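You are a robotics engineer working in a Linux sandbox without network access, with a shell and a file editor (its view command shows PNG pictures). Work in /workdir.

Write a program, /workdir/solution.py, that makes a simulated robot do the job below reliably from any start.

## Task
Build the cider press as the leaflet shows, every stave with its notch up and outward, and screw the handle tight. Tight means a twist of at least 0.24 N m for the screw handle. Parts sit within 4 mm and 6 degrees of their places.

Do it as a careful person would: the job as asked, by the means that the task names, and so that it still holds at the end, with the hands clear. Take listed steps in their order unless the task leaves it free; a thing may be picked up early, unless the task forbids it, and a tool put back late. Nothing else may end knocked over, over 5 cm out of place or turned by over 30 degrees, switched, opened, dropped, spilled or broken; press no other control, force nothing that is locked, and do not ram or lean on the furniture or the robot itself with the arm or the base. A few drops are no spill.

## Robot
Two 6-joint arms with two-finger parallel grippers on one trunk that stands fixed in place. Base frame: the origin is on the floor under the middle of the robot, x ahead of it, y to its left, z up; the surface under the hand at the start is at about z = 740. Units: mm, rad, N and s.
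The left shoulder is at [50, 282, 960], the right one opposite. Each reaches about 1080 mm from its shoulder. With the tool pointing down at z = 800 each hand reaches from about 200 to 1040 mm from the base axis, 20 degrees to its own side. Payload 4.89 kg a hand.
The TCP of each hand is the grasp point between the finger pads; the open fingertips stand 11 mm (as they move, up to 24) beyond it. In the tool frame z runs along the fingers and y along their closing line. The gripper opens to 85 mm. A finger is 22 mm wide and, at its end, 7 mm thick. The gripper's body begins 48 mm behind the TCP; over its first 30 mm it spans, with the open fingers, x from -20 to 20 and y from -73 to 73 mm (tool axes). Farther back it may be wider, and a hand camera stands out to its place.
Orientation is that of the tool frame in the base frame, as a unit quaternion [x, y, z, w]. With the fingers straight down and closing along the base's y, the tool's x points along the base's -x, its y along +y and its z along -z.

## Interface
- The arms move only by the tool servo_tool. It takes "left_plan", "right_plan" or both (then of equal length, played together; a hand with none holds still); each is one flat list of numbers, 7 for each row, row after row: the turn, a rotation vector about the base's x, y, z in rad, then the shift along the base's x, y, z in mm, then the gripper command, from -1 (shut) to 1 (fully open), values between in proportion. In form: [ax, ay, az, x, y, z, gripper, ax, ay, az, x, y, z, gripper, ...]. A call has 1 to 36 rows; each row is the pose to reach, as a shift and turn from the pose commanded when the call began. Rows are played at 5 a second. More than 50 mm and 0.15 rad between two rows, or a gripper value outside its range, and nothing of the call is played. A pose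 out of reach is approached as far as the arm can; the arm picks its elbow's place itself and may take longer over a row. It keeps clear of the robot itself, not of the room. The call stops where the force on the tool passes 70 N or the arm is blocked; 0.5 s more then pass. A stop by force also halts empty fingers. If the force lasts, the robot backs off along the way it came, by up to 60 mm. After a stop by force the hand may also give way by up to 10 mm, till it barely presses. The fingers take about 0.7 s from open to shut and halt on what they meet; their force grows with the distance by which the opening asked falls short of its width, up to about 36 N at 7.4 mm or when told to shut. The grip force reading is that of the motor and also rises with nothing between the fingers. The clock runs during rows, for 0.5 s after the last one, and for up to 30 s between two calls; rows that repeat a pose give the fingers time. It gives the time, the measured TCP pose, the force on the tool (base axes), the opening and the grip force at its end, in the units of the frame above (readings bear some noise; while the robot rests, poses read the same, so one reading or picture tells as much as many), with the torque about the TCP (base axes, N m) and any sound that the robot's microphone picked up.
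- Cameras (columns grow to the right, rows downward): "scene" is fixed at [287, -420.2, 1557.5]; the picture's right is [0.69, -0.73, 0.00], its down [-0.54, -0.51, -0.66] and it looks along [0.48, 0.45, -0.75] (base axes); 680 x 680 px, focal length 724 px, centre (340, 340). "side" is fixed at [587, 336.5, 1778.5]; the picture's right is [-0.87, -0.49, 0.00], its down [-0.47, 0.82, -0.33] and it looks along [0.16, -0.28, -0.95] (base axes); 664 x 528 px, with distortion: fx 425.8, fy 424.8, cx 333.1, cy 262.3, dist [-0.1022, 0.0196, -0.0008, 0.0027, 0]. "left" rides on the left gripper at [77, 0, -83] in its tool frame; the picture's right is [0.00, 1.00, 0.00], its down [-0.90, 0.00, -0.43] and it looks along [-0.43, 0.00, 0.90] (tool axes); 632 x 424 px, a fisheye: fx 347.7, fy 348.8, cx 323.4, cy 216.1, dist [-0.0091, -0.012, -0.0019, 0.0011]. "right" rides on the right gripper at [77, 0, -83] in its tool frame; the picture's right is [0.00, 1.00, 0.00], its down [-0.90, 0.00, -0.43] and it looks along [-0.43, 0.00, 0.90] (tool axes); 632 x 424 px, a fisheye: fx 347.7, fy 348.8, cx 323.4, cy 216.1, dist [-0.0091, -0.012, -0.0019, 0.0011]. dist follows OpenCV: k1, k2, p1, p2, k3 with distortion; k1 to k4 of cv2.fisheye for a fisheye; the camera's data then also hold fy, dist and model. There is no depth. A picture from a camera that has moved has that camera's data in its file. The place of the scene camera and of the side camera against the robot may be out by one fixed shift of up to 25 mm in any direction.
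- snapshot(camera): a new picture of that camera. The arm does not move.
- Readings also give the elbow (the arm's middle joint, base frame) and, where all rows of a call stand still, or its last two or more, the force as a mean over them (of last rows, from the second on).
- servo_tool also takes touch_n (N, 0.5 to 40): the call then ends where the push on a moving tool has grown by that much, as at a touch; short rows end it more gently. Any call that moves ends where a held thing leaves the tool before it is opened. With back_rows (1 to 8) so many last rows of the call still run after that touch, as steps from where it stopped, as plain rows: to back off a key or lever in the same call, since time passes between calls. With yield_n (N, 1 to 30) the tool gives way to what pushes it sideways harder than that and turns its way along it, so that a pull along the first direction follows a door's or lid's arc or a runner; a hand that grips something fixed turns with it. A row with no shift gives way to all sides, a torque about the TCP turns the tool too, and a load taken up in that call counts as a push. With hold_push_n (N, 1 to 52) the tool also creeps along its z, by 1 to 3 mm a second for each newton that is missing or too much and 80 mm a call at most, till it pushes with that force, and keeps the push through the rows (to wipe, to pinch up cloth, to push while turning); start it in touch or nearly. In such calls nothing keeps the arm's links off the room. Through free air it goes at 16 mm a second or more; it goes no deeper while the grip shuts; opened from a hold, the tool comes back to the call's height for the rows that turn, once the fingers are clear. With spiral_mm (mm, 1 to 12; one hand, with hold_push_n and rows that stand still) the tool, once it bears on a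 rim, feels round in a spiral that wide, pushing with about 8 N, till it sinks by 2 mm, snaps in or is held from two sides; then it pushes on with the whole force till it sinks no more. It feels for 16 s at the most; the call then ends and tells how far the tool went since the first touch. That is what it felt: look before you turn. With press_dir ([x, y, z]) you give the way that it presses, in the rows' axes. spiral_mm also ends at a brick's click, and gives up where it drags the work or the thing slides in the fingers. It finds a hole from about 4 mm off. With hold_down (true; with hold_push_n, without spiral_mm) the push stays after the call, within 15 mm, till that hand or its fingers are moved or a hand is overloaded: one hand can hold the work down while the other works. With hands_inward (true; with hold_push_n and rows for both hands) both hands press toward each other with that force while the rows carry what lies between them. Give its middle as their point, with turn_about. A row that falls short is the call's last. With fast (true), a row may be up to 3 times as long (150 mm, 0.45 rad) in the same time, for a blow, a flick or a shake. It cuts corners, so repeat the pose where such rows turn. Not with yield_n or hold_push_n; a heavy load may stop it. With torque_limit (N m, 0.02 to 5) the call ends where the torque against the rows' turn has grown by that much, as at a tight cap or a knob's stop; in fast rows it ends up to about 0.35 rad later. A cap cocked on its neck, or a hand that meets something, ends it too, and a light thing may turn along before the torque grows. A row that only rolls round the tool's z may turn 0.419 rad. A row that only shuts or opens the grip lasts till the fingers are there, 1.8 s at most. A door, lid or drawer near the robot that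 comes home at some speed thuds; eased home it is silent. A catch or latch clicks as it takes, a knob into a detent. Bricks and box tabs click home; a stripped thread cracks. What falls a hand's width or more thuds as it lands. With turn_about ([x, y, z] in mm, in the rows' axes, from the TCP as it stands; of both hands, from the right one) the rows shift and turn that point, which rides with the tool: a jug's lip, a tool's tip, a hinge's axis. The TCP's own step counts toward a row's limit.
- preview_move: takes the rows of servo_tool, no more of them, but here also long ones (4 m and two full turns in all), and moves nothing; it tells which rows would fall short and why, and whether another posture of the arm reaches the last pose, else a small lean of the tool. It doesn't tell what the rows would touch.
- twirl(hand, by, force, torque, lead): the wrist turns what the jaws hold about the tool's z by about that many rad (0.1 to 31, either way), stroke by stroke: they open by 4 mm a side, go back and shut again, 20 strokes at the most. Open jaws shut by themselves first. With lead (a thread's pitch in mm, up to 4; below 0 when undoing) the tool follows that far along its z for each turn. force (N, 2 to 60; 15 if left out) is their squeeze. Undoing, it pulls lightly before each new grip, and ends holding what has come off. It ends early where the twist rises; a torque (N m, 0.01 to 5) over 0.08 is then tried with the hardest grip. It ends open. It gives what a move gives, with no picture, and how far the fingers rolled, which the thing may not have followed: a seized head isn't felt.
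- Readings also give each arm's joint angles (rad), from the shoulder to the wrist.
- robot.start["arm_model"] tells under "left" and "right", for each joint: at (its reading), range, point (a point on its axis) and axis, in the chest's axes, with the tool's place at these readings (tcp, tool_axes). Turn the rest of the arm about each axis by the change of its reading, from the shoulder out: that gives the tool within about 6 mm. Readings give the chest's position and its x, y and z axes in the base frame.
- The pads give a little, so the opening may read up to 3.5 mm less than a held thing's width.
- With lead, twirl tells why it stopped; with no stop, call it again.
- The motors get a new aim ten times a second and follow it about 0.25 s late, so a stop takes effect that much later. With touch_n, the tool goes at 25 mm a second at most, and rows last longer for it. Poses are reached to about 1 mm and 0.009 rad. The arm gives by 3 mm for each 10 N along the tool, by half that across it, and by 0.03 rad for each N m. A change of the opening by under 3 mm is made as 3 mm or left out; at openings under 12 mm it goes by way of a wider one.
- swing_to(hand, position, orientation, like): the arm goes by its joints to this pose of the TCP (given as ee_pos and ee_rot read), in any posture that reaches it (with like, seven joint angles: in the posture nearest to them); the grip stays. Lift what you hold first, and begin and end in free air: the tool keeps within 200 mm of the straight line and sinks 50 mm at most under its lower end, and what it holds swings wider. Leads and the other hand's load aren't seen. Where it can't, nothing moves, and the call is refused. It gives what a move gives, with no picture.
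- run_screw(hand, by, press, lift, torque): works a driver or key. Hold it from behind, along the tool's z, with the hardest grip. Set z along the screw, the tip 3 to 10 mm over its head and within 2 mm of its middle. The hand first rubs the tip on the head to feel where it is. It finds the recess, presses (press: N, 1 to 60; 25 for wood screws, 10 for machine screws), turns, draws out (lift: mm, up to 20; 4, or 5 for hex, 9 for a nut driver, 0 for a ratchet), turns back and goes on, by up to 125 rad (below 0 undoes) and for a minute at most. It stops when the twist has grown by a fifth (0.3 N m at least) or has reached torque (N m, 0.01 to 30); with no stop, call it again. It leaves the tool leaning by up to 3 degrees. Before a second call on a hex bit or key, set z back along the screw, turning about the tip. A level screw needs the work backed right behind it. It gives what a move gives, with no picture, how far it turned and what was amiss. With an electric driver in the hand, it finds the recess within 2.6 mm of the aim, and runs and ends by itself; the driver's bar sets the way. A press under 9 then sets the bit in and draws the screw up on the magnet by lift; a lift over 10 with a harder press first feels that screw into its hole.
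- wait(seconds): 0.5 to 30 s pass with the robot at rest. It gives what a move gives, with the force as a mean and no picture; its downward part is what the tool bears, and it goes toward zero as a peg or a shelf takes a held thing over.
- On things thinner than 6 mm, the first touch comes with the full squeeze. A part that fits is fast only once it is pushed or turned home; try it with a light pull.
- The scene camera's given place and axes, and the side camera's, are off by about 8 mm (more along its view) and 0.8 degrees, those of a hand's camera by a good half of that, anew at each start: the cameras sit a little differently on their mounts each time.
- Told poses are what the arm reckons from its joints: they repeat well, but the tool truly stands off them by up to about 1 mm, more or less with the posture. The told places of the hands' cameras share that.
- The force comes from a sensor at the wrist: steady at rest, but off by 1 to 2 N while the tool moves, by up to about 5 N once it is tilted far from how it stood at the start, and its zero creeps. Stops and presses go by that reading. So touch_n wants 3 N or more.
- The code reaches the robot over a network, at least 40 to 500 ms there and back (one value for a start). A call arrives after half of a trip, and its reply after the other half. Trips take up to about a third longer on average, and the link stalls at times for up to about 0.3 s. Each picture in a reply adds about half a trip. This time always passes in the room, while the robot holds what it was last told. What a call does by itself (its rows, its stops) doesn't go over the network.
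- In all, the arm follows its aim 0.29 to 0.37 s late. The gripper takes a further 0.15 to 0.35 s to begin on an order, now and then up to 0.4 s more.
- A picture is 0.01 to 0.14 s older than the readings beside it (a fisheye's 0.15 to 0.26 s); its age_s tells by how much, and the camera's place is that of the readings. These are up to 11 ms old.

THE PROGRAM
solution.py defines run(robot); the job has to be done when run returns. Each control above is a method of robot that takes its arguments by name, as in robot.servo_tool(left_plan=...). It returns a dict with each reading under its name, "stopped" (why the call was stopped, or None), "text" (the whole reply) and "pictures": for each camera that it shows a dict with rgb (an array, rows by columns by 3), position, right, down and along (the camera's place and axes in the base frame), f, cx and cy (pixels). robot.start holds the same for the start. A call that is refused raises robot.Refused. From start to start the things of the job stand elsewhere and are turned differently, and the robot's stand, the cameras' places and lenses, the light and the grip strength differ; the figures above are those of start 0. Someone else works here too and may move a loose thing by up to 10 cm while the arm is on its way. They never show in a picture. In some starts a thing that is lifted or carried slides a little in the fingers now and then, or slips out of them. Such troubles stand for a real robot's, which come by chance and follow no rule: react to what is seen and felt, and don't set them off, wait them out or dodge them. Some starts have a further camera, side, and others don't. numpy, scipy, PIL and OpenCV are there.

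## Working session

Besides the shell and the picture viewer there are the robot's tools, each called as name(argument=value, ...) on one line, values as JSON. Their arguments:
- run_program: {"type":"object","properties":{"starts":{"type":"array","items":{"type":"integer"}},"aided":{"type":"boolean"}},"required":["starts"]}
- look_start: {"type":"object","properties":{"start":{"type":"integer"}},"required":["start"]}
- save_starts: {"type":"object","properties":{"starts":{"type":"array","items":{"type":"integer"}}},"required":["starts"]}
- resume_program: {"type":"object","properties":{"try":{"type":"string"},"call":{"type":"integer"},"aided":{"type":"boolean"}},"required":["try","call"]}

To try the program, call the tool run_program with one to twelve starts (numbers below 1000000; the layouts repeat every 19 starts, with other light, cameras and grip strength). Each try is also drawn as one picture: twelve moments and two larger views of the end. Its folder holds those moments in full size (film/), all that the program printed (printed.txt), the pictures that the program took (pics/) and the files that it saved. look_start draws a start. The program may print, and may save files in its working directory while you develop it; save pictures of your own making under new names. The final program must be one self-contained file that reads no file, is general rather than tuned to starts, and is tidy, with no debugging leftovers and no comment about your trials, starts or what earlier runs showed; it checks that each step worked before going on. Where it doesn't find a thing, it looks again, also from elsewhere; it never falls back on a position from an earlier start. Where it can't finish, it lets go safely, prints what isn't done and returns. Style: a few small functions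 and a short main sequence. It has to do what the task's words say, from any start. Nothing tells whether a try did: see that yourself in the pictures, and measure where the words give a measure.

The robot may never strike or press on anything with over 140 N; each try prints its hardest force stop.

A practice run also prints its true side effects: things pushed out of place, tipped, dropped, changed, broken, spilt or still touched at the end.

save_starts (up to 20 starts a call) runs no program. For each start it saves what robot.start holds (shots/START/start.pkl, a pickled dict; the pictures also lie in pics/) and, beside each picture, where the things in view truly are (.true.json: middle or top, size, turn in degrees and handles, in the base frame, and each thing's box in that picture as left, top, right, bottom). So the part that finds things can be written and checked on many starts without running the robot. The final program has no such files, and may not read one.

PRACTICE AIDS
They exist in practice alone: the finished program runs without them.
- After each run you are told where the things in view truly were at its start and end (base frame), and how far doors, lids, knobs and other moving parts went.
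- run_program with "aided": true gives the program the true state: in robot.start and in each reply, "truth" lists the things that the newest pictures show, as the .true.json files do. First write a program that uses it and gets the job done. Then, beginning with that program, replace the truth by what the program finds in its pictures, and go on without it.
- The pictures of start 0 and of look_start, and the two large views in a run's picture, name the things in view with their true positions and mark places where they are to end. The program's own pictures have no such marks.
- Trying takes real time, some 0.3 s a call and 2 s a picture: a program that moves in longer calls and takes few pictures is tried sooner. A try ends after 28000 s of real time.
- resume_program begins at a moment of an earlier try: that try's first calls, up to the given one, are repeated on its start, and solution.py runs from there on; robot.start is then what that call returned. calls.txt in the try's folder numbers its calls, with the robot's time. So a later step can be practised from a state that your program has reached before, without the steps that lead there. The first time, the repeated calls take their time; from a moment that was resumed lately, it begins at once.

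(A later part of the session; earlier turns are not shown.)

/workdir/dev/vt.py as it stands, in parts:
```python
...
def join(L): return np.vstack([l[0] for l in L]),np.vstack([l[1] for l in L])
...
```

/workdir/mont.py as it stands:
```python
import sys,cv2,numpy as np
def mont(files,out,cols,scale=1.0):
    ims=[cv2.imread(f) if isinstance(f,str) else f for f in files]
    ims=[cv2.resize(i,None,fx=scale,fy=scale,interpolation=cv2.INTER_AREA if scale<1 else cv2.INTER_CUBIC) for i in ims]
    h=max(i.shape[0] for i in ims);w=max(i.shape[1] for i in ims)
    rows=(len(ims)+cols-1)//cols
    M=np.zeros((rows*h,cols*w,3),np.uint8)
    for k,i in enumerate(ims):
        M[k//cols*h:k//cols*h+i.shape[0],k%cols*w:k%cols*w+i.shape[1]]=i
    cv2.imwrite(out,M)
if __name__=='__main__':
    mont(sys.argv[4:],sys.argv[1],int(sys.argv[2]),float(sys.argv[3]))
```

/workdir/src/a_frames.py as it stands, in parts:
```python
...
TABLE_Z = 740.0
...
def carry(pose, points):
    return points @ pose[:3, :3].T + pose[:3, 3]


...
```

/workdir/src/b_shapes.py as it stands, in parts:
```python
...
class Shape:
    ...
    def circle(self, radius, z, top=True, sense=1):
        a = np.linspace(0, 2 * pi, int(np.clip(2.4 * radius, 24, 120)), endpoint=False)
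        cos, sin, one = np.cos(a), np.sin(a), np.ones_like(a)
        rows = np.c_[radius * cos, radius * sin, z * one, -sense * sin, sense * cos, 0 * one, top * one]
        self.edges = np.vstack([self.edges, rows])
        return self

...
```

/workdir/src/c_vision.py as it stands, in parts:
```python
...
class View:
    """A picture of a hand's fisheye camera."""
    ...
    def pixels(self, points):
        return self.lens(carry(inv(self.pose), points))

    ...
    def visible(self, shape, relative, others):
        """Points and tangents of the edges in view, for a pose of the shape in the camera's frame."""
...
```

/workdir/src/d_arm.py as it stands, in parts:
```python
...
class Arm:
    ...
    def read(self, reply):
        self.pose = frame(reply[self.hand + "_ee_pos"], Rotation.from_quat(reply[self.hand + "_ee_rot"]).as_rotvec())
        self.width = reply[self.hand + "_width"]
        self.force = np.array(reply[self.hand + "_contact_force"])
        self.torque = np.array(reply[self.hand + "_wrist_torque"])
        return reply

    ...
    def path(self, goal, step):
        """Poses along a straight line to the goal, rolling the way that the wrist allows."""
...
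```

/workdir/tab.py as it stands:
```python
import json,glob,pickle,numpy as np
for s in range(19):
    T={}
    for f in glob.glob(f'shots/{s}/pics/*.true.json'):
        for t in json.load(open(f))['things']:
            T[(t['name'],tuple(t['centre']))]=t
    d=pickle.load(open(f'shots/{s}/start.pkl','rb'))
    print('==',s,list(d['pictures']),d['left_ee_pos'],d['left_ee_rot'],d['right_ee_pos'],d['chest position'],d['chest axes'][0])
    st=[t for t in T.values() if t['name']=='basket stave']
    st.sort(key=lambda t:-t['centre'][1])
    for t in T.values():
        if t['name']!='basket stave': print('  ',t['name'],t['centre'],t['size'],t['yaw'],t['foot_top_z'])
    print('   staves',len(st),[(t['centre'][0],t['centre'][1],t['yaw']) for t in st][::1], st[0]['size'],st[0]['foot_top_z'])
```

```bash
cd /workdir && ls && ls runs dev src && cat src/a_frames.py src/b_shapes.py
```

```text
dev
mont.py
pics
runs
shots
solution.py
src
start0
tab.py
v
dev:
base0.py
dbg.py
e1.py
e2.py
e3.py
fit1.pkl
fit1.py
fit2.pkl
fit2.py
fit3.py
fit4.py
vt.py

runs:
002_start5
003_start0
004_start8
005_start0
005_start1
005_start10
005_start11
005_start12
005_start2
005_start3
005_start4
005_start5
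005_start6
005_start7
005_start9

src:
a_frames.py
b_shapes.py
c_vision.py
d_arm.py
"""Builds the cider press in the leaflet's order and screws its handle tight.

Every part is found by matching a model of its edges to the hand cameras' pictures. The cameras
are calibrated on the pan first. Lengths are in mm, angles in rad, poses are 4 x 4 matrices.
"""
import itertools

import cv2
import numpy as np
from numpy import pi
from numpy.linalg import inv, norm
from scipy.optimize import least_squares, linear_sum_assignment
from scipy.spatial.transform import Rotation

DEG = pi / 180
TABLE_Z = 740.0


class Failed(Exception):
    """A step did not work."""


# ---------------------------------------------------------------- poses

def frame(position=(0, 0, 0), turn=(0, 0, 0)):
    pose = np.eye(4)
    pose[:3, :3] = cv2.Rodrigues(np.array(turn, float))[0]
    pose[:3, 3] = position
    return pose


def flat(x=0, y=0, z=0, yaw=0):
    return frame((x, y, z), (0, 0, yaw))


def nudge(six):
    return frame(six[:3], six[3:6])


def raised(pose, by):
    return flat(z=by) @ pose


def carry(pose, points):
    return points @ pose[:3, :3].T + pose[:3, 3]


def turn_of(pose):
    return Rotation.from_matrix(pose[:3, :3]).as_rotvec()


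def yaw_of(pose):
    return np.arctan2(pose[1, 0], pose[0, 0])


def wrap(angle):
    return (angle + pi) % (2 * pi) - pi


def finger_length(opening):
    """How far the fingertips stand beyond the TCP."""
    return 11 + 0.92 * (np.sqrt(57.15 ** 2 - (opening / 2 - 4.9) ** 2) - 43)


def tool_at(tips, heading, lean, opening):
    """Tool pose with the fingertips round a point. With a lean, they point along the heading."""
    return flat(*tips, heading) @ frame(turn=(0, pi - lean, 0)) @ flat(z=-finger_length(opening))


# ---------------------------------------------------------------- models of the parts

class Shape:
    """Edges to look for and convex solids that hide them. Top faces also go into the outline."""

    def __init__(self, period=None, colour=None):
        self.period = period            # the turn after which it looks the same; None if round
        self.colour = colour            # a mix of R, G, B that is greater left of every edge
        self.edges = np.zeros((0, 7))   # point, tangent, 1 if part of the outline from above
        self.rods = []                  # cylinders, whose sides depend on the viewpoint
        self.solids = []                # rows n, d of the half-spaces n.x + d < 0

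    def line(self, a, b, top=False, gap=4.0):
        a, b = np.array(a, float), np.array(b, float)
        count = max(2, int(norm(b - a) / gap))
        points = a + (b - a) * ((np.arange(count) + 1) / (count + 1))[:, None]
        rest = np.tile([*(b - a) / norm(b - a), top], (count, 1))
        self.edges = np.vstack([self.edges, np.hstack([points, rest])])
        return self

    def loop(self, corners, top=True, gap=4.0):
        for a, b in zip(corners, np.roll(corners, -1, axis=0)):
            self.line(a, b, top, gap)
        return self

    def circle(self, radius, z, top=True, sense=1):
        a = np.linspace(0, 2 * pi, int(np.clip(2.4 * radius, 24, 120)), endpoint=False)
        cos, sin, one = np.cos(a), np.sin(a), np.ones_like(a)
        rows = np.c_[radius * cos, radius * sin, z * one, -sense * sin, sense * cos, 0 * one, top * one]
        self.edges = np.vstack([self.edges, rows])
        return self

    def lump(self, xs, ys, zs):
        normals = np.kron(np.eye(3), [[-1], [1]])
        self.solids.append(np.c_[normals, [xs[0], -xs[1], ys[0], -ys[1], zs[0], -zs[1]]])
        return self

    def box(self, xs, ys, zs, top=True, gap=4.0):
        corners = [(xs[i], ys[j]) for i, j in ((0, 0), (1, 0), (1, 1), (0, 1))]
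        self.loop([(*c, zs[0]) for c in corners], False, gap)
        self.loop([(*c, zs[1]) for c in corners], top, gap)
        for c in corners:
            self.line((*c, zs[0]), (*c, zs[1]), False, gap)
        return self.lump(xs, ys, zs)

    def drum(self, radius, zs):
        a = np.arange(20) * pi / 10
        sides = np.c_[np.cos(a), np.sin(a), 0 * a, 0 * a - 0.985 * radius]
        self.solids.append(np.vstack([sides, [0, 0, -1, zs[0]], [0, 0, 1, -zs[1]]]))
        return self

    def cylinder(self, radius, zs):
        self.rods.append((np.array([0, 0, zs[0]], float), np.array([0, 0, zs[1]], float), radius))
        return self.circle(radius, zs[0], False).circle(radius, zs[1]).drum(radius, zs)

    def add(self, other, pose):
        e = other.edges
        moved = np.c_[carry(pose, e[:, :3]), e[:, 3:6] @ pose[:3, :3].T, e[:, 6]]
        self.edges = np.vstack([self.edges, moved])
        self.rods += [(carry(pose, a), carry(pose, b), radius) for a, b, radius in other.rods]
        self.solids += [solid @ inv(pose) for solid in other.solids]
        return self

    def seen_from(self, eye):
        """Points and tangents of all edges, with the sides of the cylinders."""
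        sides = Shape()
        for a, b, radius in self.rods:
            axis = (b - a) / norm(b - a)
            out = eye - a - (eye - a) @ axis * axis
            if norm(out) > 3 * radius:
                cos = radius / norm(out)
                for sin in np.sqrt(1 - cos ** 2) * np.array([1, -1]):
                    off = (cos * out + sin * np.cross(axis, out)) * cos
                    sides.line(a + off, b + off)
        edges = np.vstack([self.edges, sides.edges])
        return edges[:, :3], edges[:, 3:6]


def pan_shape():
    """The spout points along -y; socket k lies at 30 k degrees."""
    pan = Shape(2 * pi, colour=(1, -0.7, 0)).circle(101, 42).circle(96.5, 42, sense=-1).circle(74.2, 39.7)
    socket = Shape().loop([(53, -13, 39.7), (53, 13, 39.7), (67.7, 13, 39.7), (67.7, -13, 39.7)])
    for k in range(12):
        pan.add(socket, flat(yaw=k * pi / 6))
    return pan.drum(7.5, (43, 201))


def stave_shape():
    """The notch is at the top, on the +x side."""
    stave = Shape(2 * pi).box((-6.5, 6.5), (-12, 12), (0, 90), top=False, gap=3)
    stave.edges = stave.edges[(stave.edges[:, 2] < 89.9) | (stave.edges[:, 0] > 1.5)]
    for x, y in itertools.product((-6.5, 1.5), (-12, 12)):
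        stave.line((x, y, 90), (x, y, 106), gap=3)
    stave.loop([(-6.5, -10, 112), (1.5, -10, 112), (1.5, 10, 112), (-6.5, 10, 112)], gap=3)
    return stave.lump((-6.5, 1.5), (-12, 12), (90, 107)).lump((-6.5, 1.5), (-10, 10), (107, 112))


def hoop_shape():
    """The lugs lie along x."""
    hoop = Shape(pi).circle(67, 20).circle(64, 20).circle(67, 0, False).circle(64, 0, False)
    for k in range(36):
        hoop.add(Shape().lump((64.1, 66.8), (-5.9, 5.9), (0, 20)), flat(yaw=k * pi / 18))
    lug = Shape().lump((94, 97), (-21.5, 21.5), (0, 20))
    for z, (x, y) in itertools.product((0, 20), ((97, 21.5), (94, 18.5))):
        lug.line((x, -y, z), (x, y, z), z > 0).line((65, y, z), (x, y, z), z > 0).line((65, -y, z), (x, -y, z), z > 0)
    lug.lump((64, 97), (18.5, 21.5), (0, 20)).lump((64, 97), (-21.5, -18.5), (0, 20))
    return hoop.add(lug, flat()).add(lug, flat(yaw=pi))


def handle_shape():
    """The bar lies along x."""
    handle = Shape(pi).cylinder(16, (0, 34)).circle(7, 34)
    arm = Shape()
    arm.rods = [(np.array([18., 0, 14]), np.array([54., 0, 14]), 4), (np.array([54., 0, 14]), np.array([65., 0, 14]), 6)]
    arm.lump((16, 65), (-2.8, 2.8), (11.2, 16.8))
    return handle.add(arm, flat()).add(arm, flat(yaw=pi))


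def gripper_shape(opening):
    hand = Shape().lump((-20, 20), (-75, 75), (-80, -48))
    tip, gap = finger_length(opening), opening / 2
    for side in (1, -1):
        hand.lump((-11, 11), sorted((side * gap, side * (gap + 13))), (tip - 38, tip))
        hand.lump((-20, 20), sorted((side * gap, side * 75)), (-50, tip - 40))
    return hand


PAN = pan_shape()
SPOUT = Shape(2 * pi, PAN.colour).line((-5.5, -103, 29), (-5.5, -125, 29), gap=2).line((5.5, -125, 29), (5.5, -103, 29), gap=2)
STAVE = stave_shape()
RACK = Shape(pi).box((-35, 35), (-120, 120), (0, 10), gap=7).box((-19.5, 19.5), (-120, 120), (10, 30), gap=7)
PLATE = Shape().cylinder(51.5, (0, 8)).cylinder(15, (8, 104)).circle(7.3, 104)
HOOP = hoop_shape()
BLOCK = Shape(pi).box((-45, 45), (-22, 22), (0, 28)).circle(7.5, 27.5)
WASHER = Shape().cylinder(20, (0, 10)).circle(8.2, 10)
HANDLE = handle_shape()


class Thing:
    """A shape with its pose: in the base frame, or in the frame of the thing that it is on."""

    def __init__(self, name, shape, local=None, on=None):
        self.name, self.shape, self.local, self.on = name, shape, local, on

    @property
    def pose(self):
        return self.local if self.on is None else self.on.pose @ self.local

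    @pose.setter
    def pose(self, pose):
        self.local = pose if self.on is None else inv(self.on.pose) @ pose

    def put_on(self, other):
        pose, self.on = self.pose, other
        self.pose = pose
```

```bash
cd /workdir && cat src/c_vision.py src/d_arm.py dev/e3.py dev/dbg.py
```

```text
# ---------------------------------------------------------------- vision

def sample(image, pixels):
    """The image's values at pixels of any shape (..., 2)."""
    rows = pixels.reshape(-1, pixels.shape[-2], 2).astype(np.float32)
    values = cv2.remap(image, rows, None, cv2.INTER_LINEAR, borderMode=cv2.BORDER_REPLICATE)
    return values.reshape(*pixels.shape[:-1], -1)


def edge_field(image, floor=3.0):
    """Per pixel the doubled direction of the colour gradient; of length 1 at a clear edge."""
    gx, gy = (cv2.Sobel(image, cv2.CV_32F, i, 1 - i, scale=1 / 8) for i in (1, 0))
    xx, yy, xy = (gx * gx).sum(2), (gy * gy).sum(2), (gx * gy).sum(2)
    return np.dstack([xx - yy, 2 * xy]) / (xx + yy + 3 * floor ** 2)[..., None]


def hidden(eye, points, solids, margin):
    """Which points lie behind one of the solids, grown by a margin."""
    if not solids or not len(points):
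        return np.zeros(len(points), bool)
    planes, starts = np.vstack(solids), np.cumsum([0] + [len(s) for s in solids[:-1]])
    lengths = norm(points - eye, axis=1)[:, None]
    slope = (points - eye) / lengths @ planes[:, :3].T
    cut = (margin - planes @ [*eye, 1]) / np.where(abs(slope) < 1e-9, 1e-9, slope)
    enter = np.maximum.reduceat(np.where(slope <= -1e-9, cut, 0), starts, axis=1)
    leave = np.minimum.reduceat(np.where(slope > -1e-9, cut, lengths), starts, axis=1)
    return (np.minimum(leave, lengths) > enter).any(axis=1)


class View:
    """A picture of a hand's fisheye camera."""

    def __init__(self, picture, arm):
        self.arm, self.tool, self.opening = arm, arm.pose, arm.width
        self.told = frame(picture["position"])
        self.told[:3, :3] = Rotation.from_matrix(np.c_[picture["right"], picture["down"], picture["along"]]).as_matrix()
        self.focal = np.array([picture["f"], picture["fy"]])
        self.centre, self.dist = np.array([picture["cx"], picture["cy"]]), picture["dist"]
        self.image = cv2.GaussianBlur(picture["rgb"].astype(np.float32), (0, 0), 0.7)
        self.field = cv2.GaussianBlur(edge_field(self.image), (0, 0), 0.8)
        self.fingers = Shape().add(gripper_shape(self.opening), self.tool).solids

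    @property
    def pose(self):
        return self.told @ self.arm.mount

    def lens(self, points):
        """Pixels of points in the camera's frame."""
        off = np.hypot(points[..., 0], points[..., 1]) + 1e-9
        angle = np.minimum(np.arctan2(off, points[..., 2]), 1.5)
        bent = angle * np.polyval([*self.dist[::-1], 1], angle * angle)
        return self.centre + self.focal * points[..., :2] * (bent / off)[..., None]

    def pixels(self, points):
        return self.lens(carry(inv(self.pose), points))

    def inside(self, pixels):
        return ((pixels > 5) & (pixels < np.array(self.image.shape[1::-1]) - 6)).all(axis=-1)

    def visible(self, shape, relative, others):
        """Points and tangents of the edges in view, for a pose of the shape in the camera's frame."""
        eye, pose = inv(relative)[:3, 3], self.pose @ relative
        points, tangents = shape.seen_from(eye)
        ok = self.inside(self.lens(carry(relative, points))) & ~hidden(eye, points, shape.solids, -0.25)
        points, tangents = points[ok], tangents[ok]
        ok = ~hidden(self.pose[:3, 3], carry(pose, points), self.fingers + others, 1.0)
        return points[ok], tangents[ok]

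    def normals(self, points, tangents):
        """Pixels and unit normals of edges in the camera's frame."""
        pixels = self.lens(points)
        along = self.lens(points + 0.1 * tangents) - pixels
        along /= norm(along, axis=-1, keepdims=True) + 1e-12
        return pixels, along[..., ::-1] * [1, -1]

    def nearest_edges(self, pixels, normals, window, colour):
        """Across each expected edge: how far off the best edge lies, and whether there is one."""
        steps = np.arange(-window - 1, window + 1.01, 0.5)
        across = pixels[:, None] + normals[:, None] * steps[:, None]
        profile = sum(sample(self.image, across + k * normals[:, None, ::-1] * [1, -1]) for k in (-1, 0, 1)) / 3
        rise = profile[:, 2:] - profile[:, :-2]
        rise = norm(rise, axis=2) if colour is None else rise @ colour
        before, here, after, steps = rise[:, :-2], rise[:, 1:-1], rise[:, 2:], steps[2:-2]
        peaks = np.where((here >= before) & (here > after) & (here > 3.5), here, 0)
        merit = np.sqrt(peaks) * np.exp(-(steps / window) ** 2)
        at = np.arange(len(pixels)), merit.argmax(axis=1)
        fine = 0.25 * (before - after)[at] / np.minimum((before + after - 2 * here)[at], -1e-6)
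        return steps[at[1]] + np.clip(fine, -0.25, 0.25), merit[at] > 0


def agreement(view, shape, poses, others):
    """For each of several similar poses, the summed match with the picture; and the edge count."""
    relative = inv(view.pose) @ poses
    points, tangents = view.visible(shape, relative[len(poses) // 2], others)
    if not len(points):
        return np.zeros(len(poses)), 0
    turns = relative[:, :3, :3].transpose(0, 2, 1)
    pixels, n = view.normals(points @ turns + relative[:, None, :3, 3], tangents @ turns)
    field = sample(view.field, pixels)
    match = field[..., 0] * (n[..., 0] ** 2 - n[..., 1] ** 2) + field[..., 1] * 2 * n[..., 0] * n[..., 1]
    return (match * view.inside(pixels)).sum(axis=1), len(points)


def best_of(shape, views, poses, others):
    poses = np.array(poses)
    return poses[sum(agreement(view, shape, poses, others)[0] for view in views).argmax()]


def align(shape, views, relative, spread, others, windows=(4, 3, 2, 2)):
    """Finds x so that relative(x, view), the shape's pose in each camera, fits the edges seen.

    spread is how far x may be expected from zero. Gives x, the share of edges met and their count.
    """
    x, spread = np.zeros(len(spread)), np.array(spread, float)
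    for window in windows:
        matches, count = [], 0
        for view in views:
            pose = relative(x * spread, view)
            points, tangents = view.visible(shape, pose, others)
            if len(points):
                pixels, normals = view.normals(carry(pose, points), tangents @ pose[:3, :3].T)
                off, ok = view.nearest_edges(pixels, normals, window, shape.colour)
                matches.append((view, points[ok], (pixels + normals * off[:, None])[ok], normals[ok]))
                count += len(points)
        if count < 10:
            return x * spread, 0.0, count

        def misses(x):
            return np.concatenate([((view.lens(carry(relative(x * spread, view), points)) - found) * normals).sum(1)
                                   for view, points, found, normals in matches])

        miss = misses(x)
        slopes = np.array([misses(x + 1e-3 * step) - miss for step in np.eye(len(x))]).T / 1e-3
        for _ in range(4):
            weighted = slopes.T / (1 + (miss / (0.25 * window)) ** 2)
            step = -np.linalg.solve(weighted @ slopes + np.eye(len(x)), weighted @ miss + x)
            x, miss = x + step, miss + slopes @ step
    return x * spread, (abs(miss) < 0.9).sum() / count, count


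def refine(shape, pose, views, spread, others=(), pivot=None, windows=(4, 3, 2, 2)):
    """Improves a pose by shifts and turns in a pivot frame. Gives it, the share met and the count."""
    pivot = pose if pivot is None else pivot
    rest = inv(pivot) @ pose
    x, share, count = align(shape, views, lambda x, view: inv(view.pose) @ pivot @ nudge(x) @ rest,
                            spread, list(others), windows)
    return pivot @ nudge(x) @ rest, share, count


def plan_field(views, z, xs, ys):
    """The edge field of the level plane at a height, as a mean over the views that show it."""
    grid = np.dstack([*np.meshgrid(xs, ys), np.full((len(ys), len(xs)), z)])
    total, count = 0, 0
    for view in views:
        pixels, few = view.pixels(grid), grid[::4, ::4]
        behind = hidden(view.pose[:3, 3], few.reshape(-1, 3), view.fingers, 2.0).reshape(few.shape[:2])
        free = view.inside(pixels) & ~np.kron(behind, np.ones((4, 4), bool))[:len(ys), :len(xs)]
        total = total + edge_field(sample(view.image, pixels), 4.0) * free[..., None]
        count = count + free
    return cv2.GaussianBlur((total / np.maximum(count, 1)[..., None]).astype(np.float32), (0, 0), 0.7)


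def candidates(shape, views, centre, reach, most=6, cell=2.0):
    """Poses within reach (x, y) of a centre where the shape's outline from above matches best."""
    outline = shape.edges[shape.edges[:, 6] > 0]
    half = int(norm(outline[:, :2], axis=1).max() / cell) + 2
    xs, ys = (c + np.arange(-int(r / cell) - half, int(r / cell) + half + 1) * cell for c, r in zip(centre, reach))
    heights = np.round(outline[:, 2] / 6) * 6
    levels = [(outline[heights == h], plan_field(views, centre[2] + outline[heights == h, 2].mean(), xs, ys))
              for h in np.unique(heights)]
    yaws = np.linspace(0, shape.period, int(half * shape.period / 2.5), endpoint=False) if shape.period else [0]
    best, best_yaw = np.full((len(ys), len(xs)), -np.inf), np.zeros((len(ys), len(xs)))
    for yaw in yaws:
        score = 0
        for edges, field in levels:
            kernel = np.zeros((2 * half + 1, 2 * half + 1, 2), np.float32)
            cells = np.round(carry(flat(yaw=yaw), edges[:, :3]) / cell).astype(int) + half
            doubled = 2 * (np.arctan2(edges[:, 4], edges[:, 3]) + yaw)
            np.add.at(kernel, (cells[:, 1], cells[:, 0]), -np.c_[np.cos(doubled), np.sin(doubled)])
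            score = score + sum(cv2.filter2D(field[..., i], -1, kernel[..., i]) for i in (0, 1))
        best_yaw[score > best] = yaw
        best = np.maximum(best, score)
    best, poses = best[half:-half, half:-half], []
    for _ in range(most):
        i, j = np.unravel_index(best.argmax(), best.shape)
        poses.append(flat(xs[j + half], ys[i + half], centre[2], best_yaw[i + half, j + half]))
        best[max(0, i - 6):i + 7, max(0, j - 6):j + 7] = -np.inf
    return poses


# ---------------------------------------------------------------- arms

class Arm:
    """One arm with its gripper and camera."""

    ROLL_LIMIT = 2.98

    def __init__(self, robot, hand):
        self.robot, self.hand, self.side = robot, hand, 1 if hand == "left" else -1
        self.base = np.add(robot.start["chest position"], robot.start["arm_model"][hand]["point"][0])
        self.mount = np.eye(4)          # the camera's true pose in its told frame
        self.table_z = TABLE_Z
        self.opening = 85.0             # as last asked
        self.read(robot.start)

    def read(self, reply):
        self.pose = frame(reply[self.hand + "_ee_pos"], Rotation.from_quat(reply[self.hand + "_ee_rot"]).as_rotvec())
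        self.width = reply[self.hand + "_width"]
        self.force = np.array(reply[self.hand + "_contact_force"])
        self.torque = np.array(reply[self.hand + "_wrist_torque"])
        return reply

    def posture(self, pose):
        """For a tool pose: how much farther the elbow could stretch, the swivel and the wrist's roll."""
        wrist = pose[:3, 3] - 242 * pose[:3, 2] - self.base
        swivel = np.arctan2(wrist[1], wrist[0]) + self.side * np.arcsin(min(1, 134 / norm(wrist[:2])))
        across = np.array([-np.sin(swivel), np.cos(swivel), 0])
        link = np.cross(pose[:3, 2], across)
        link /= norm(link)
        span = norm(wrist - wrist @ across * across - 100 * link)
        return min(817 - span, span - 150), swivel, np.arctan2(link @ -pose[:3, 1], link @ -pose[:3, 0])

    def slack(self, *poses):
        """The least room to the arm's limits over some tool poses; below zero they are out of reach."""
        return min(min(stretch - 8, 400 * (self.ROLL_LIMIT - abs(roll))) for stretch, _, roll in map(self.posture, poses))

    def path(self, goal, step):
        """Poses along a straight line to the goal, rolling the way that the wrist allows."""
        start = self.pose
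        (_, swivel0, roll0), (_, swivel1, roll1) = self.posture(start), self.posture(goal)
        yaw = swivel1 - swivel0 + roll1 - roll0
        rest = turn_of(flat(yaw=-yaw) @ goal @ inv(start))
        shift = goal[:3, 3] - start[:3, 3]
        count = int(max(norm(shift) / step, (abs(yaw) + norm(rest)) / 0.13)) + 1
        shares = [0.3, *np.arange(count) + 1, count + 0.7, count + 1] if count > 3 and step > 10 else np.arange(count) + 1
        poses = []
        for share in np.array(shares) / shares[-1]:
            poses.append(flat(yaw=share * yaw) @ frame(turn=share * rest) @ start)
            poses[-1][:3, 3] = start[:3, 3] + share * shift
        return poses

    def play(self, poses, **options):
        """Runs through tool poses; gives why the arm stopped short, or None."""
        while poses:
            turns = [turn_of(pose @ inv(self.pose)) for pose in poses[:36]]
            count = next((i for i, turn in enumerate(turns) if norm(turn) > 2.9), len(turns))
            rows = [[*turn, *pose[:3, 3] - self.pose[:3, 3], self.opening / 42.5 - 1] for turn, pose in zip(turns[:count], poses)]
            reply = self.read(self.robot.servo_tool(**{self.hand + "_plan": np.ravel(rows).tolist()}, **options))
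            if reply["stopped"]:
                return reply["stopped"]
            last, poses = poses[count - 1], poses[count:]
            if poses and (norm(last[:3, 3] - self.pose[:3, 3]) > 8 or norm(turn_of(last @ inv(self.pose))) > 0.015):
                poses = self.path(poses[-1], 35)
        return None

    def move(self, goal, step=35, **options):
        return self.play(self.path(goal, step) + [goal], **options)

    def grip(self, opening):
        self.opening = opening
        self.play([self.pose] * 3)
        return self.width

    def look(self):
        return View(self.robot.snapshot(camera=self.hand)["pictures"][self.hand], self)


def camera_at(eye, heading, lean):
    """The tool pose that puts the hand's camera at a place."""
    return flat(*eye, heading) @ frame(turn=(0, pi - lean, 0)) @ flat(-77, 0, 83)


def run(robot):
    arms=[Arm(robot,'left'),Arm(robot,'right')]
    views=[]
    for A in arms:
        for x,y,lean in ((450,200,-25),(580,300,-15),(720,230,-8)):
            g=camera_at((x,y*A.side,1230),0,lean*DEG)
            print(A.move(g),A.slack(g),A.posture(A.pose),A.robot.wait(seconds=.5)[A.hand+'_joint angles'])
            views.append(A.look())
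        A.move(tool_at((450,450*A.side,1050),0,0,85))
    P=Shape().add(PAN,flat()); P.edges=P.edges[:360]
    pose=candidates(P,views,(600,0,TABLE_Z),(400,350),1,3.)[0]
    print(pose[:3,3])
    c=pose[:3,3]
    for A in arms:
        to=c-A.base; head=np.arctan2(to[1],to[0]); u=np.array([np.cos(head),np.sin(head),0])
        for dh,lean,back in ((0,0,0),(100,0,0),(-100,0,0),(0,25,90),(0,-20,-20)):
            g=tool_at(c+[0,0,235]-back*u,head+dh*DEG,lean*DEG,85)
            while A.slack(g)<15: g=frame(-10*u)@g
            print(A.move(g),A.slack(g),np.round(A.pose[:3,3]-g[:3,3],1))
            A.look()
        A.move(tool_at((450,450*A.side,1050),0,0,85))


# ================= development only
import pickle as _pk, time as _tm
_LOG=[]
_look=Arm.look
def _look2(self):
    r=self.robot.snapshot(camera=self.hand); pic=r["pictures"][self.hand]
    v=View(pic,self); v.n=len(_LOG)
    _LOG.append(dict(pic=pic,hand=self.hand,tool=self.pose.copy(),width=self.width,mount=self.mount.copy(),truth=r.get('truth')))
    return v
Arm.look=_look2
_run=run
def run(robot):
    try: _run(robot)
    finally: _pk.dump(_LOG,open('views.pkl','wb'))
```

```bash
cd /workdir && cat > dev/off.py <<'EOF'
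"""offline helpers: load src + logged views"""
import sys,pickle,glob,time
import numpy as np,cv2
src=''.join(open(f).read() for f in sorted(glob.glob('/workdir/src/[a-y]_*.py')))
exec(compile(src,'src','exec'),globals())
sys.path.insert(0,'/workdir')
from mont import mont
np.set_printoptions(precision=2,suppress=True,linewidth=160)
class FA:
    def __init__(s,hand): s.hand=hand; s.mount=np.eye(4); s.table_z=TABLE_Z; s.side=1 if hand=='left' else -1
def load(folder,use_mount=False):
    L=pickle.load(open(folder+'/views.pkl','rb')); arms={h:FA(h) for h in('left','right')}; V=[]
    for i,e in enumerate(L):
        A=arms[e['hand']]; A.pose=e['tool']; A.width=e['width']
        if use_mount: A.mount=e['mount']
        v=View(e['pic'],A); v.rgb=e['pic']['rgb']; v.n=i; v.truth=e.get('truth'); v.entry=e; V.append(v)
    return V,arms
def overlay(v,items,scale=2,others=(),crop=None):
    im=cv2.resize(v.rgb,None,fx=scale,fy=scale,interpolation=cv2.INTER_CUBIC).copy()
    allp=[]
    for k,(sh,pose) in enumerate(items):
        p,t=v.visible(sh,inv(v.pose)@pose,list(others))
        if not len(p): continue
        px=(v.pixels(carry(pose,p))+.5)*scale-.5; allp.append(px)
        for q in px: cv2.circle(im,(int(round(q[0])),int(round(q[1]))),1 if scale>1.9 else 0,[(0,255,0),(0,255,255),(255,0,255)][k%3],-1)
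    if crop and allp:
        a=np.vstack(allp); c=(a.min(0)+a.max(0))/2
        im=cv2.getRectSubPix(im,crop,(float(c[0]),float(c[1])))
    return im
def sheet(ims,out,cols):
    h=max(i.shape[0] for i in ims); w=max(i.shape[1] for i in ims); rows=-(-len(ims)//cols)
    S=np.zeros((rows*h,cols*w,3),np.uint8)
    for k,i in enumerate(ims): S[k//cols*h:k//cols*h+i.shape[0],k%cols*w:k%cols*w+i.shape[1]]=i
    cv2.imwrite('/workdir/v/'+out,S[...,::-1])
EOF
python3 - <<'EOF'
exec(open('/workdir/dev/off.py').read())
V,arms=load('runs/005_start1')
sheet([v.rgb for v in V[:12]],'a.png',3)
EOF
python3 tab.py | head -40
```

```text
== 0 ['scene', 'right', 'left', 'side'] [593.1, 247.3, 1034.2] [0.0, 1.0, 0.0, 0.0] [714.8, -357.4, 1030.2] [0.2, 0.0, 959.9] [1.0, -0.0002, 0.0]
   cider press pan [752.0, 99.0, 840.0] [202.0, 227.0, 200.0] -85.0 [740.0, 940.0]
   basket hoop [680.0, 374.0, 750.0] [194.0, 134.0, 20.0] 100.0 [740.0, 760.0]
   pressing plate [714.0, -131.0, 792.0] [103.0, 103.0, 104.0] -87.0 [740.0, 844.0]
   pressing block [688.0, -355.0, 754.0] [90.0, 44.0, 28.0] 21.0 [740.0, 768.0]
   staves 12 [(878.0, 444.0, 165.0), (869.0, 408.0, 165.0), (859.0, 371.0, 165.0), (849.0, 334.0, 165.0), (840.0, 297.0, 165.0), (830.0, 260.0, 165.0), (834.0, -132.0, -179.0), (834.0, -170.0, -179.0), (835.0, -208.0, -179.0), (835.0, -246.0, -179.0), (835.0, -284.0, -179.0), (836.0, -322.0, -179.0)] [13.0, 24.0, 112.0] [750.0, 862.0]
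== 1 ['scene', 'right', 'left', 'side'] [587.4, 265.1, 1025.0] [0.0, 1.0, 0.0, 0.0] [515.1, -220.1, 1107.6] [0.1, 0.1, 959.9] [1.0, -0.0002, 0.0]
   cider press pan [475.0, 180.0, 840.0] [202.0, 227.0, 200.0] -80.0 [740.0, 940.0]
   basket hoop [391.0, 421.0, 750.0] [194.0, 134.0, 20.0] 11.0 [740.0, 760.0]
   pressing plate [476.0, -62.0, 792.0] [103.0, 103.0, 104.0] -172.0 [740.0, 844.0]
   pressing block [792.0, -174.0, 754.0] [90.0, 44.0, 28.0] -67.0 [740.0, 768.0]
   staves 12 [(560.0, 532.0, -177.0), (562.0, 494.0, -177.0), (564.0, 456.0, -177.0), (566.0, 418.0, -177.0), (568.0, 380.0, -177.0), (569.0, 342.0, -177.0), (590.0, -53.0, 179.0), (589.0, -91.0, 179.0), (589.0, -129.0, 179.0), (588.0, -167.0, 179.0), (587.0, -205.0, 179.0), (586.0, -243.0, 179.0)] [13.0, 24.0, 112.0] [750.0, 862.0]
== 2 ['scene', 'right', 'left', 'side'] [550.5, 106.0, 1055.0] [0.0, 1.0, 0.0, 0.0] [642.6, -489.1, 1067.7] [-0.1, 0.0, 960.0] [1.0, -0.0002, 0.0]
   cider press pan [476.0, -38.0, 840.0] [202.0, 227.0, 200.0] 89.0 [740.0, 940.0]
   basket hoop [531.0, 242.0, 750.0] [194.0, 134.0, 20.0] -146.0 [740.0, 760.0]
   pressing plate [453.0, -227.0, 792.0] [103.0, 103.0, 104.0] -77.0 [740.0, 844.0]
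   pressing block [562.0, -513.0, 754.0] [90.0, 44.0, 28.0] -106.0 [740.0, 768.0]
   staves 12 [(742.0, 351.0, -179.0), (742.0, 313.0, -179.0), (742.0, 275.0, -179.0), (743.0, 237.0, -179.0), (743.0, 199.0, -179.0), (743.0, 161.0, -179.0), (758.0, -146.0, 174.0), (754.0, -184.0, 174.0), (750.0, -221.0, 174.0), (746.0, -259.0, 174.0), (742.0, -297.0, 174.0), (738.0, -335.0, 174.0)] [13.0, 24.0, 112.0] [750.0, 862.0]
== 3 ['scene', 'right', 'left', 'side'] [608.7, 280.0, 1022.4] [0.0, 1.0, -0.001, 0.0] [597.2, -281.9, 1109.4] [-0.1, -0.1, 959.9] [1.0, -0.0002, 0.0]
   cider press pan [533.0, 58.0, 840.0] [202.0, 227.0, 200.0] -108.0 [740.0, 940.0]
   basket hoop [385.0, 350.0, 750.0] [194.0, 134.0, 20.0] -4.0 [740.0, 760.0]
   pressing plate [477.0, -160.0, 792.0] [103.0, 103.0, 104.0] -102.0 [740.0, 844.0]
   pressing block [450.0, -373.0, 754.0] [90.0, 44.0, 28.0] 68.0 [740.0, 768.0]
   staves 12 [(570.0, 434.0, -164.0), (580.0, 398.0, -164.0), (591.0, 361.0, -164.0), (602.0, 325.0, -164.0), (612.0, 288.0, -164.0), (623.0, 252.0, -164.0), (631.0, -144.0, 175.0), (627.0, -182.0, 175.0), (624.0, -220.0, 175.0), (620.0, -258.0, 175.0), (617.0, -296.0, 175.0), (613.0, -333.0, 175.0)] [13.0, 24.0, 112.0] [750.0, 862.0]
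== 4 ['scene', 'right', 'left', 'side'] [573.9, 288.8, 1102.6] [0.0, 1.0, 0.0, 0.0] [664.7, -197.5, 1014.4] [0.1, -0.1, 960.1] [1.0, -0.0002, 0.0]
   cider press pan [433.0, 98.0, 840.0] [202.0, 227.0, 200.0] -82.0 [740.0, 940.0]
   basket hoop [423.0, 406.0, 750.0] [194.0, 134.0, 20.0] -17.0 [740.0, 760.0]
   pressing plate [446.0, -104.0, 792.0] [103.0, 103.0, 104.0] -90.0 [740.0, 844.0]
   pressing block [408.0, -380.0, 754.0] [90.0, 44.0, 28.0] -19.0 [740.0, 768.0]
   staves 12 [(598.0, 484.0, -175.0), (601.0, 447.0, -175.0), (605.0, 409.0, -175.0), (608.0, 371.0, -175.0), (611.0, 333.0, -175.0), (614.0, 295.0, -175.0), (556.0, -79.0, -162.0), (568.0, -116.0, -162.0), (580.0, -152.0, -162.0), (592.0, -188.0, -162.0), (604.0, -224.0, -162.0), (616.0, -260.0, -162.0)] [13.0, 24.0, 112.0] [750.0, 862.0]
== 5 ['scene', 'right', 'left', 'side'] [553.9, 87.5, 1062.4] [0.0, 1.0, 0.0, 0.0] [648.8, -431.6, 1085.1] [0.0, -0.4, 959.9] [1.0, 0.0, 0.0]
   cider press pan [407.0, -12.0, 840.0] [202.0, 227.0, 200.0] -81.0 [740.0, 940.0]
   basket hoop [328.0, 255.0, 750.0] [194.0, 134.0, 20.0] 36.0 [740.0, 760.0]
   pressing plate [410.0, -200.0, 792.0] [103.0, 103.0, 104.0] -90.0 [740.0, 844.0]
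   pressing block [430.0, -409.0, 754.0] [90.0, 44.0, 28.0] 82.0 [740.0, 768.0]
   staves 12 [(548.0, 377.0, 168.0), (540.0, 340.0, 168.0), (532.0, 303.0, 168.0), (524.0, 266.0, 168.0), (517.0, 228.0, 168.0), (509.0, 191.0, 168.0), (532.0, -208.0, -176.0), (535.0, -246.0, -176.0), (537.0, -284.0, -176.0), (539.0, -322.0, -176.0), (542.0, -360.0, -176.0), (544.0, -398.0, -176.0)] [13.0, 24.0, 112.0] [750.0, 862.0]
== 6 ['scene', 'right', 'left', 'side'] [627.8, 220.0, 1034.7] [0.0, 1.0, 0.0, 0.001] [572.2, -309.5, 1102.0] [-0.1, -0.1, 960.0] [1.0, -0.0002, 0.0]
   cider press pan [640.0, 43.0, 840.0] [202.0, 227.0, 200.0] 94.0 [740.0, 940.0]
   basket hoop [459.0, 289.0, 750.0] [194.0, 134.0, 20.0] 75.0 [740.0, 760.0]
   pressing plate [603.0, -207.0, 792.0] [103.0, 103.0, 104.0] -87.0 [740.0, 844.0]
```

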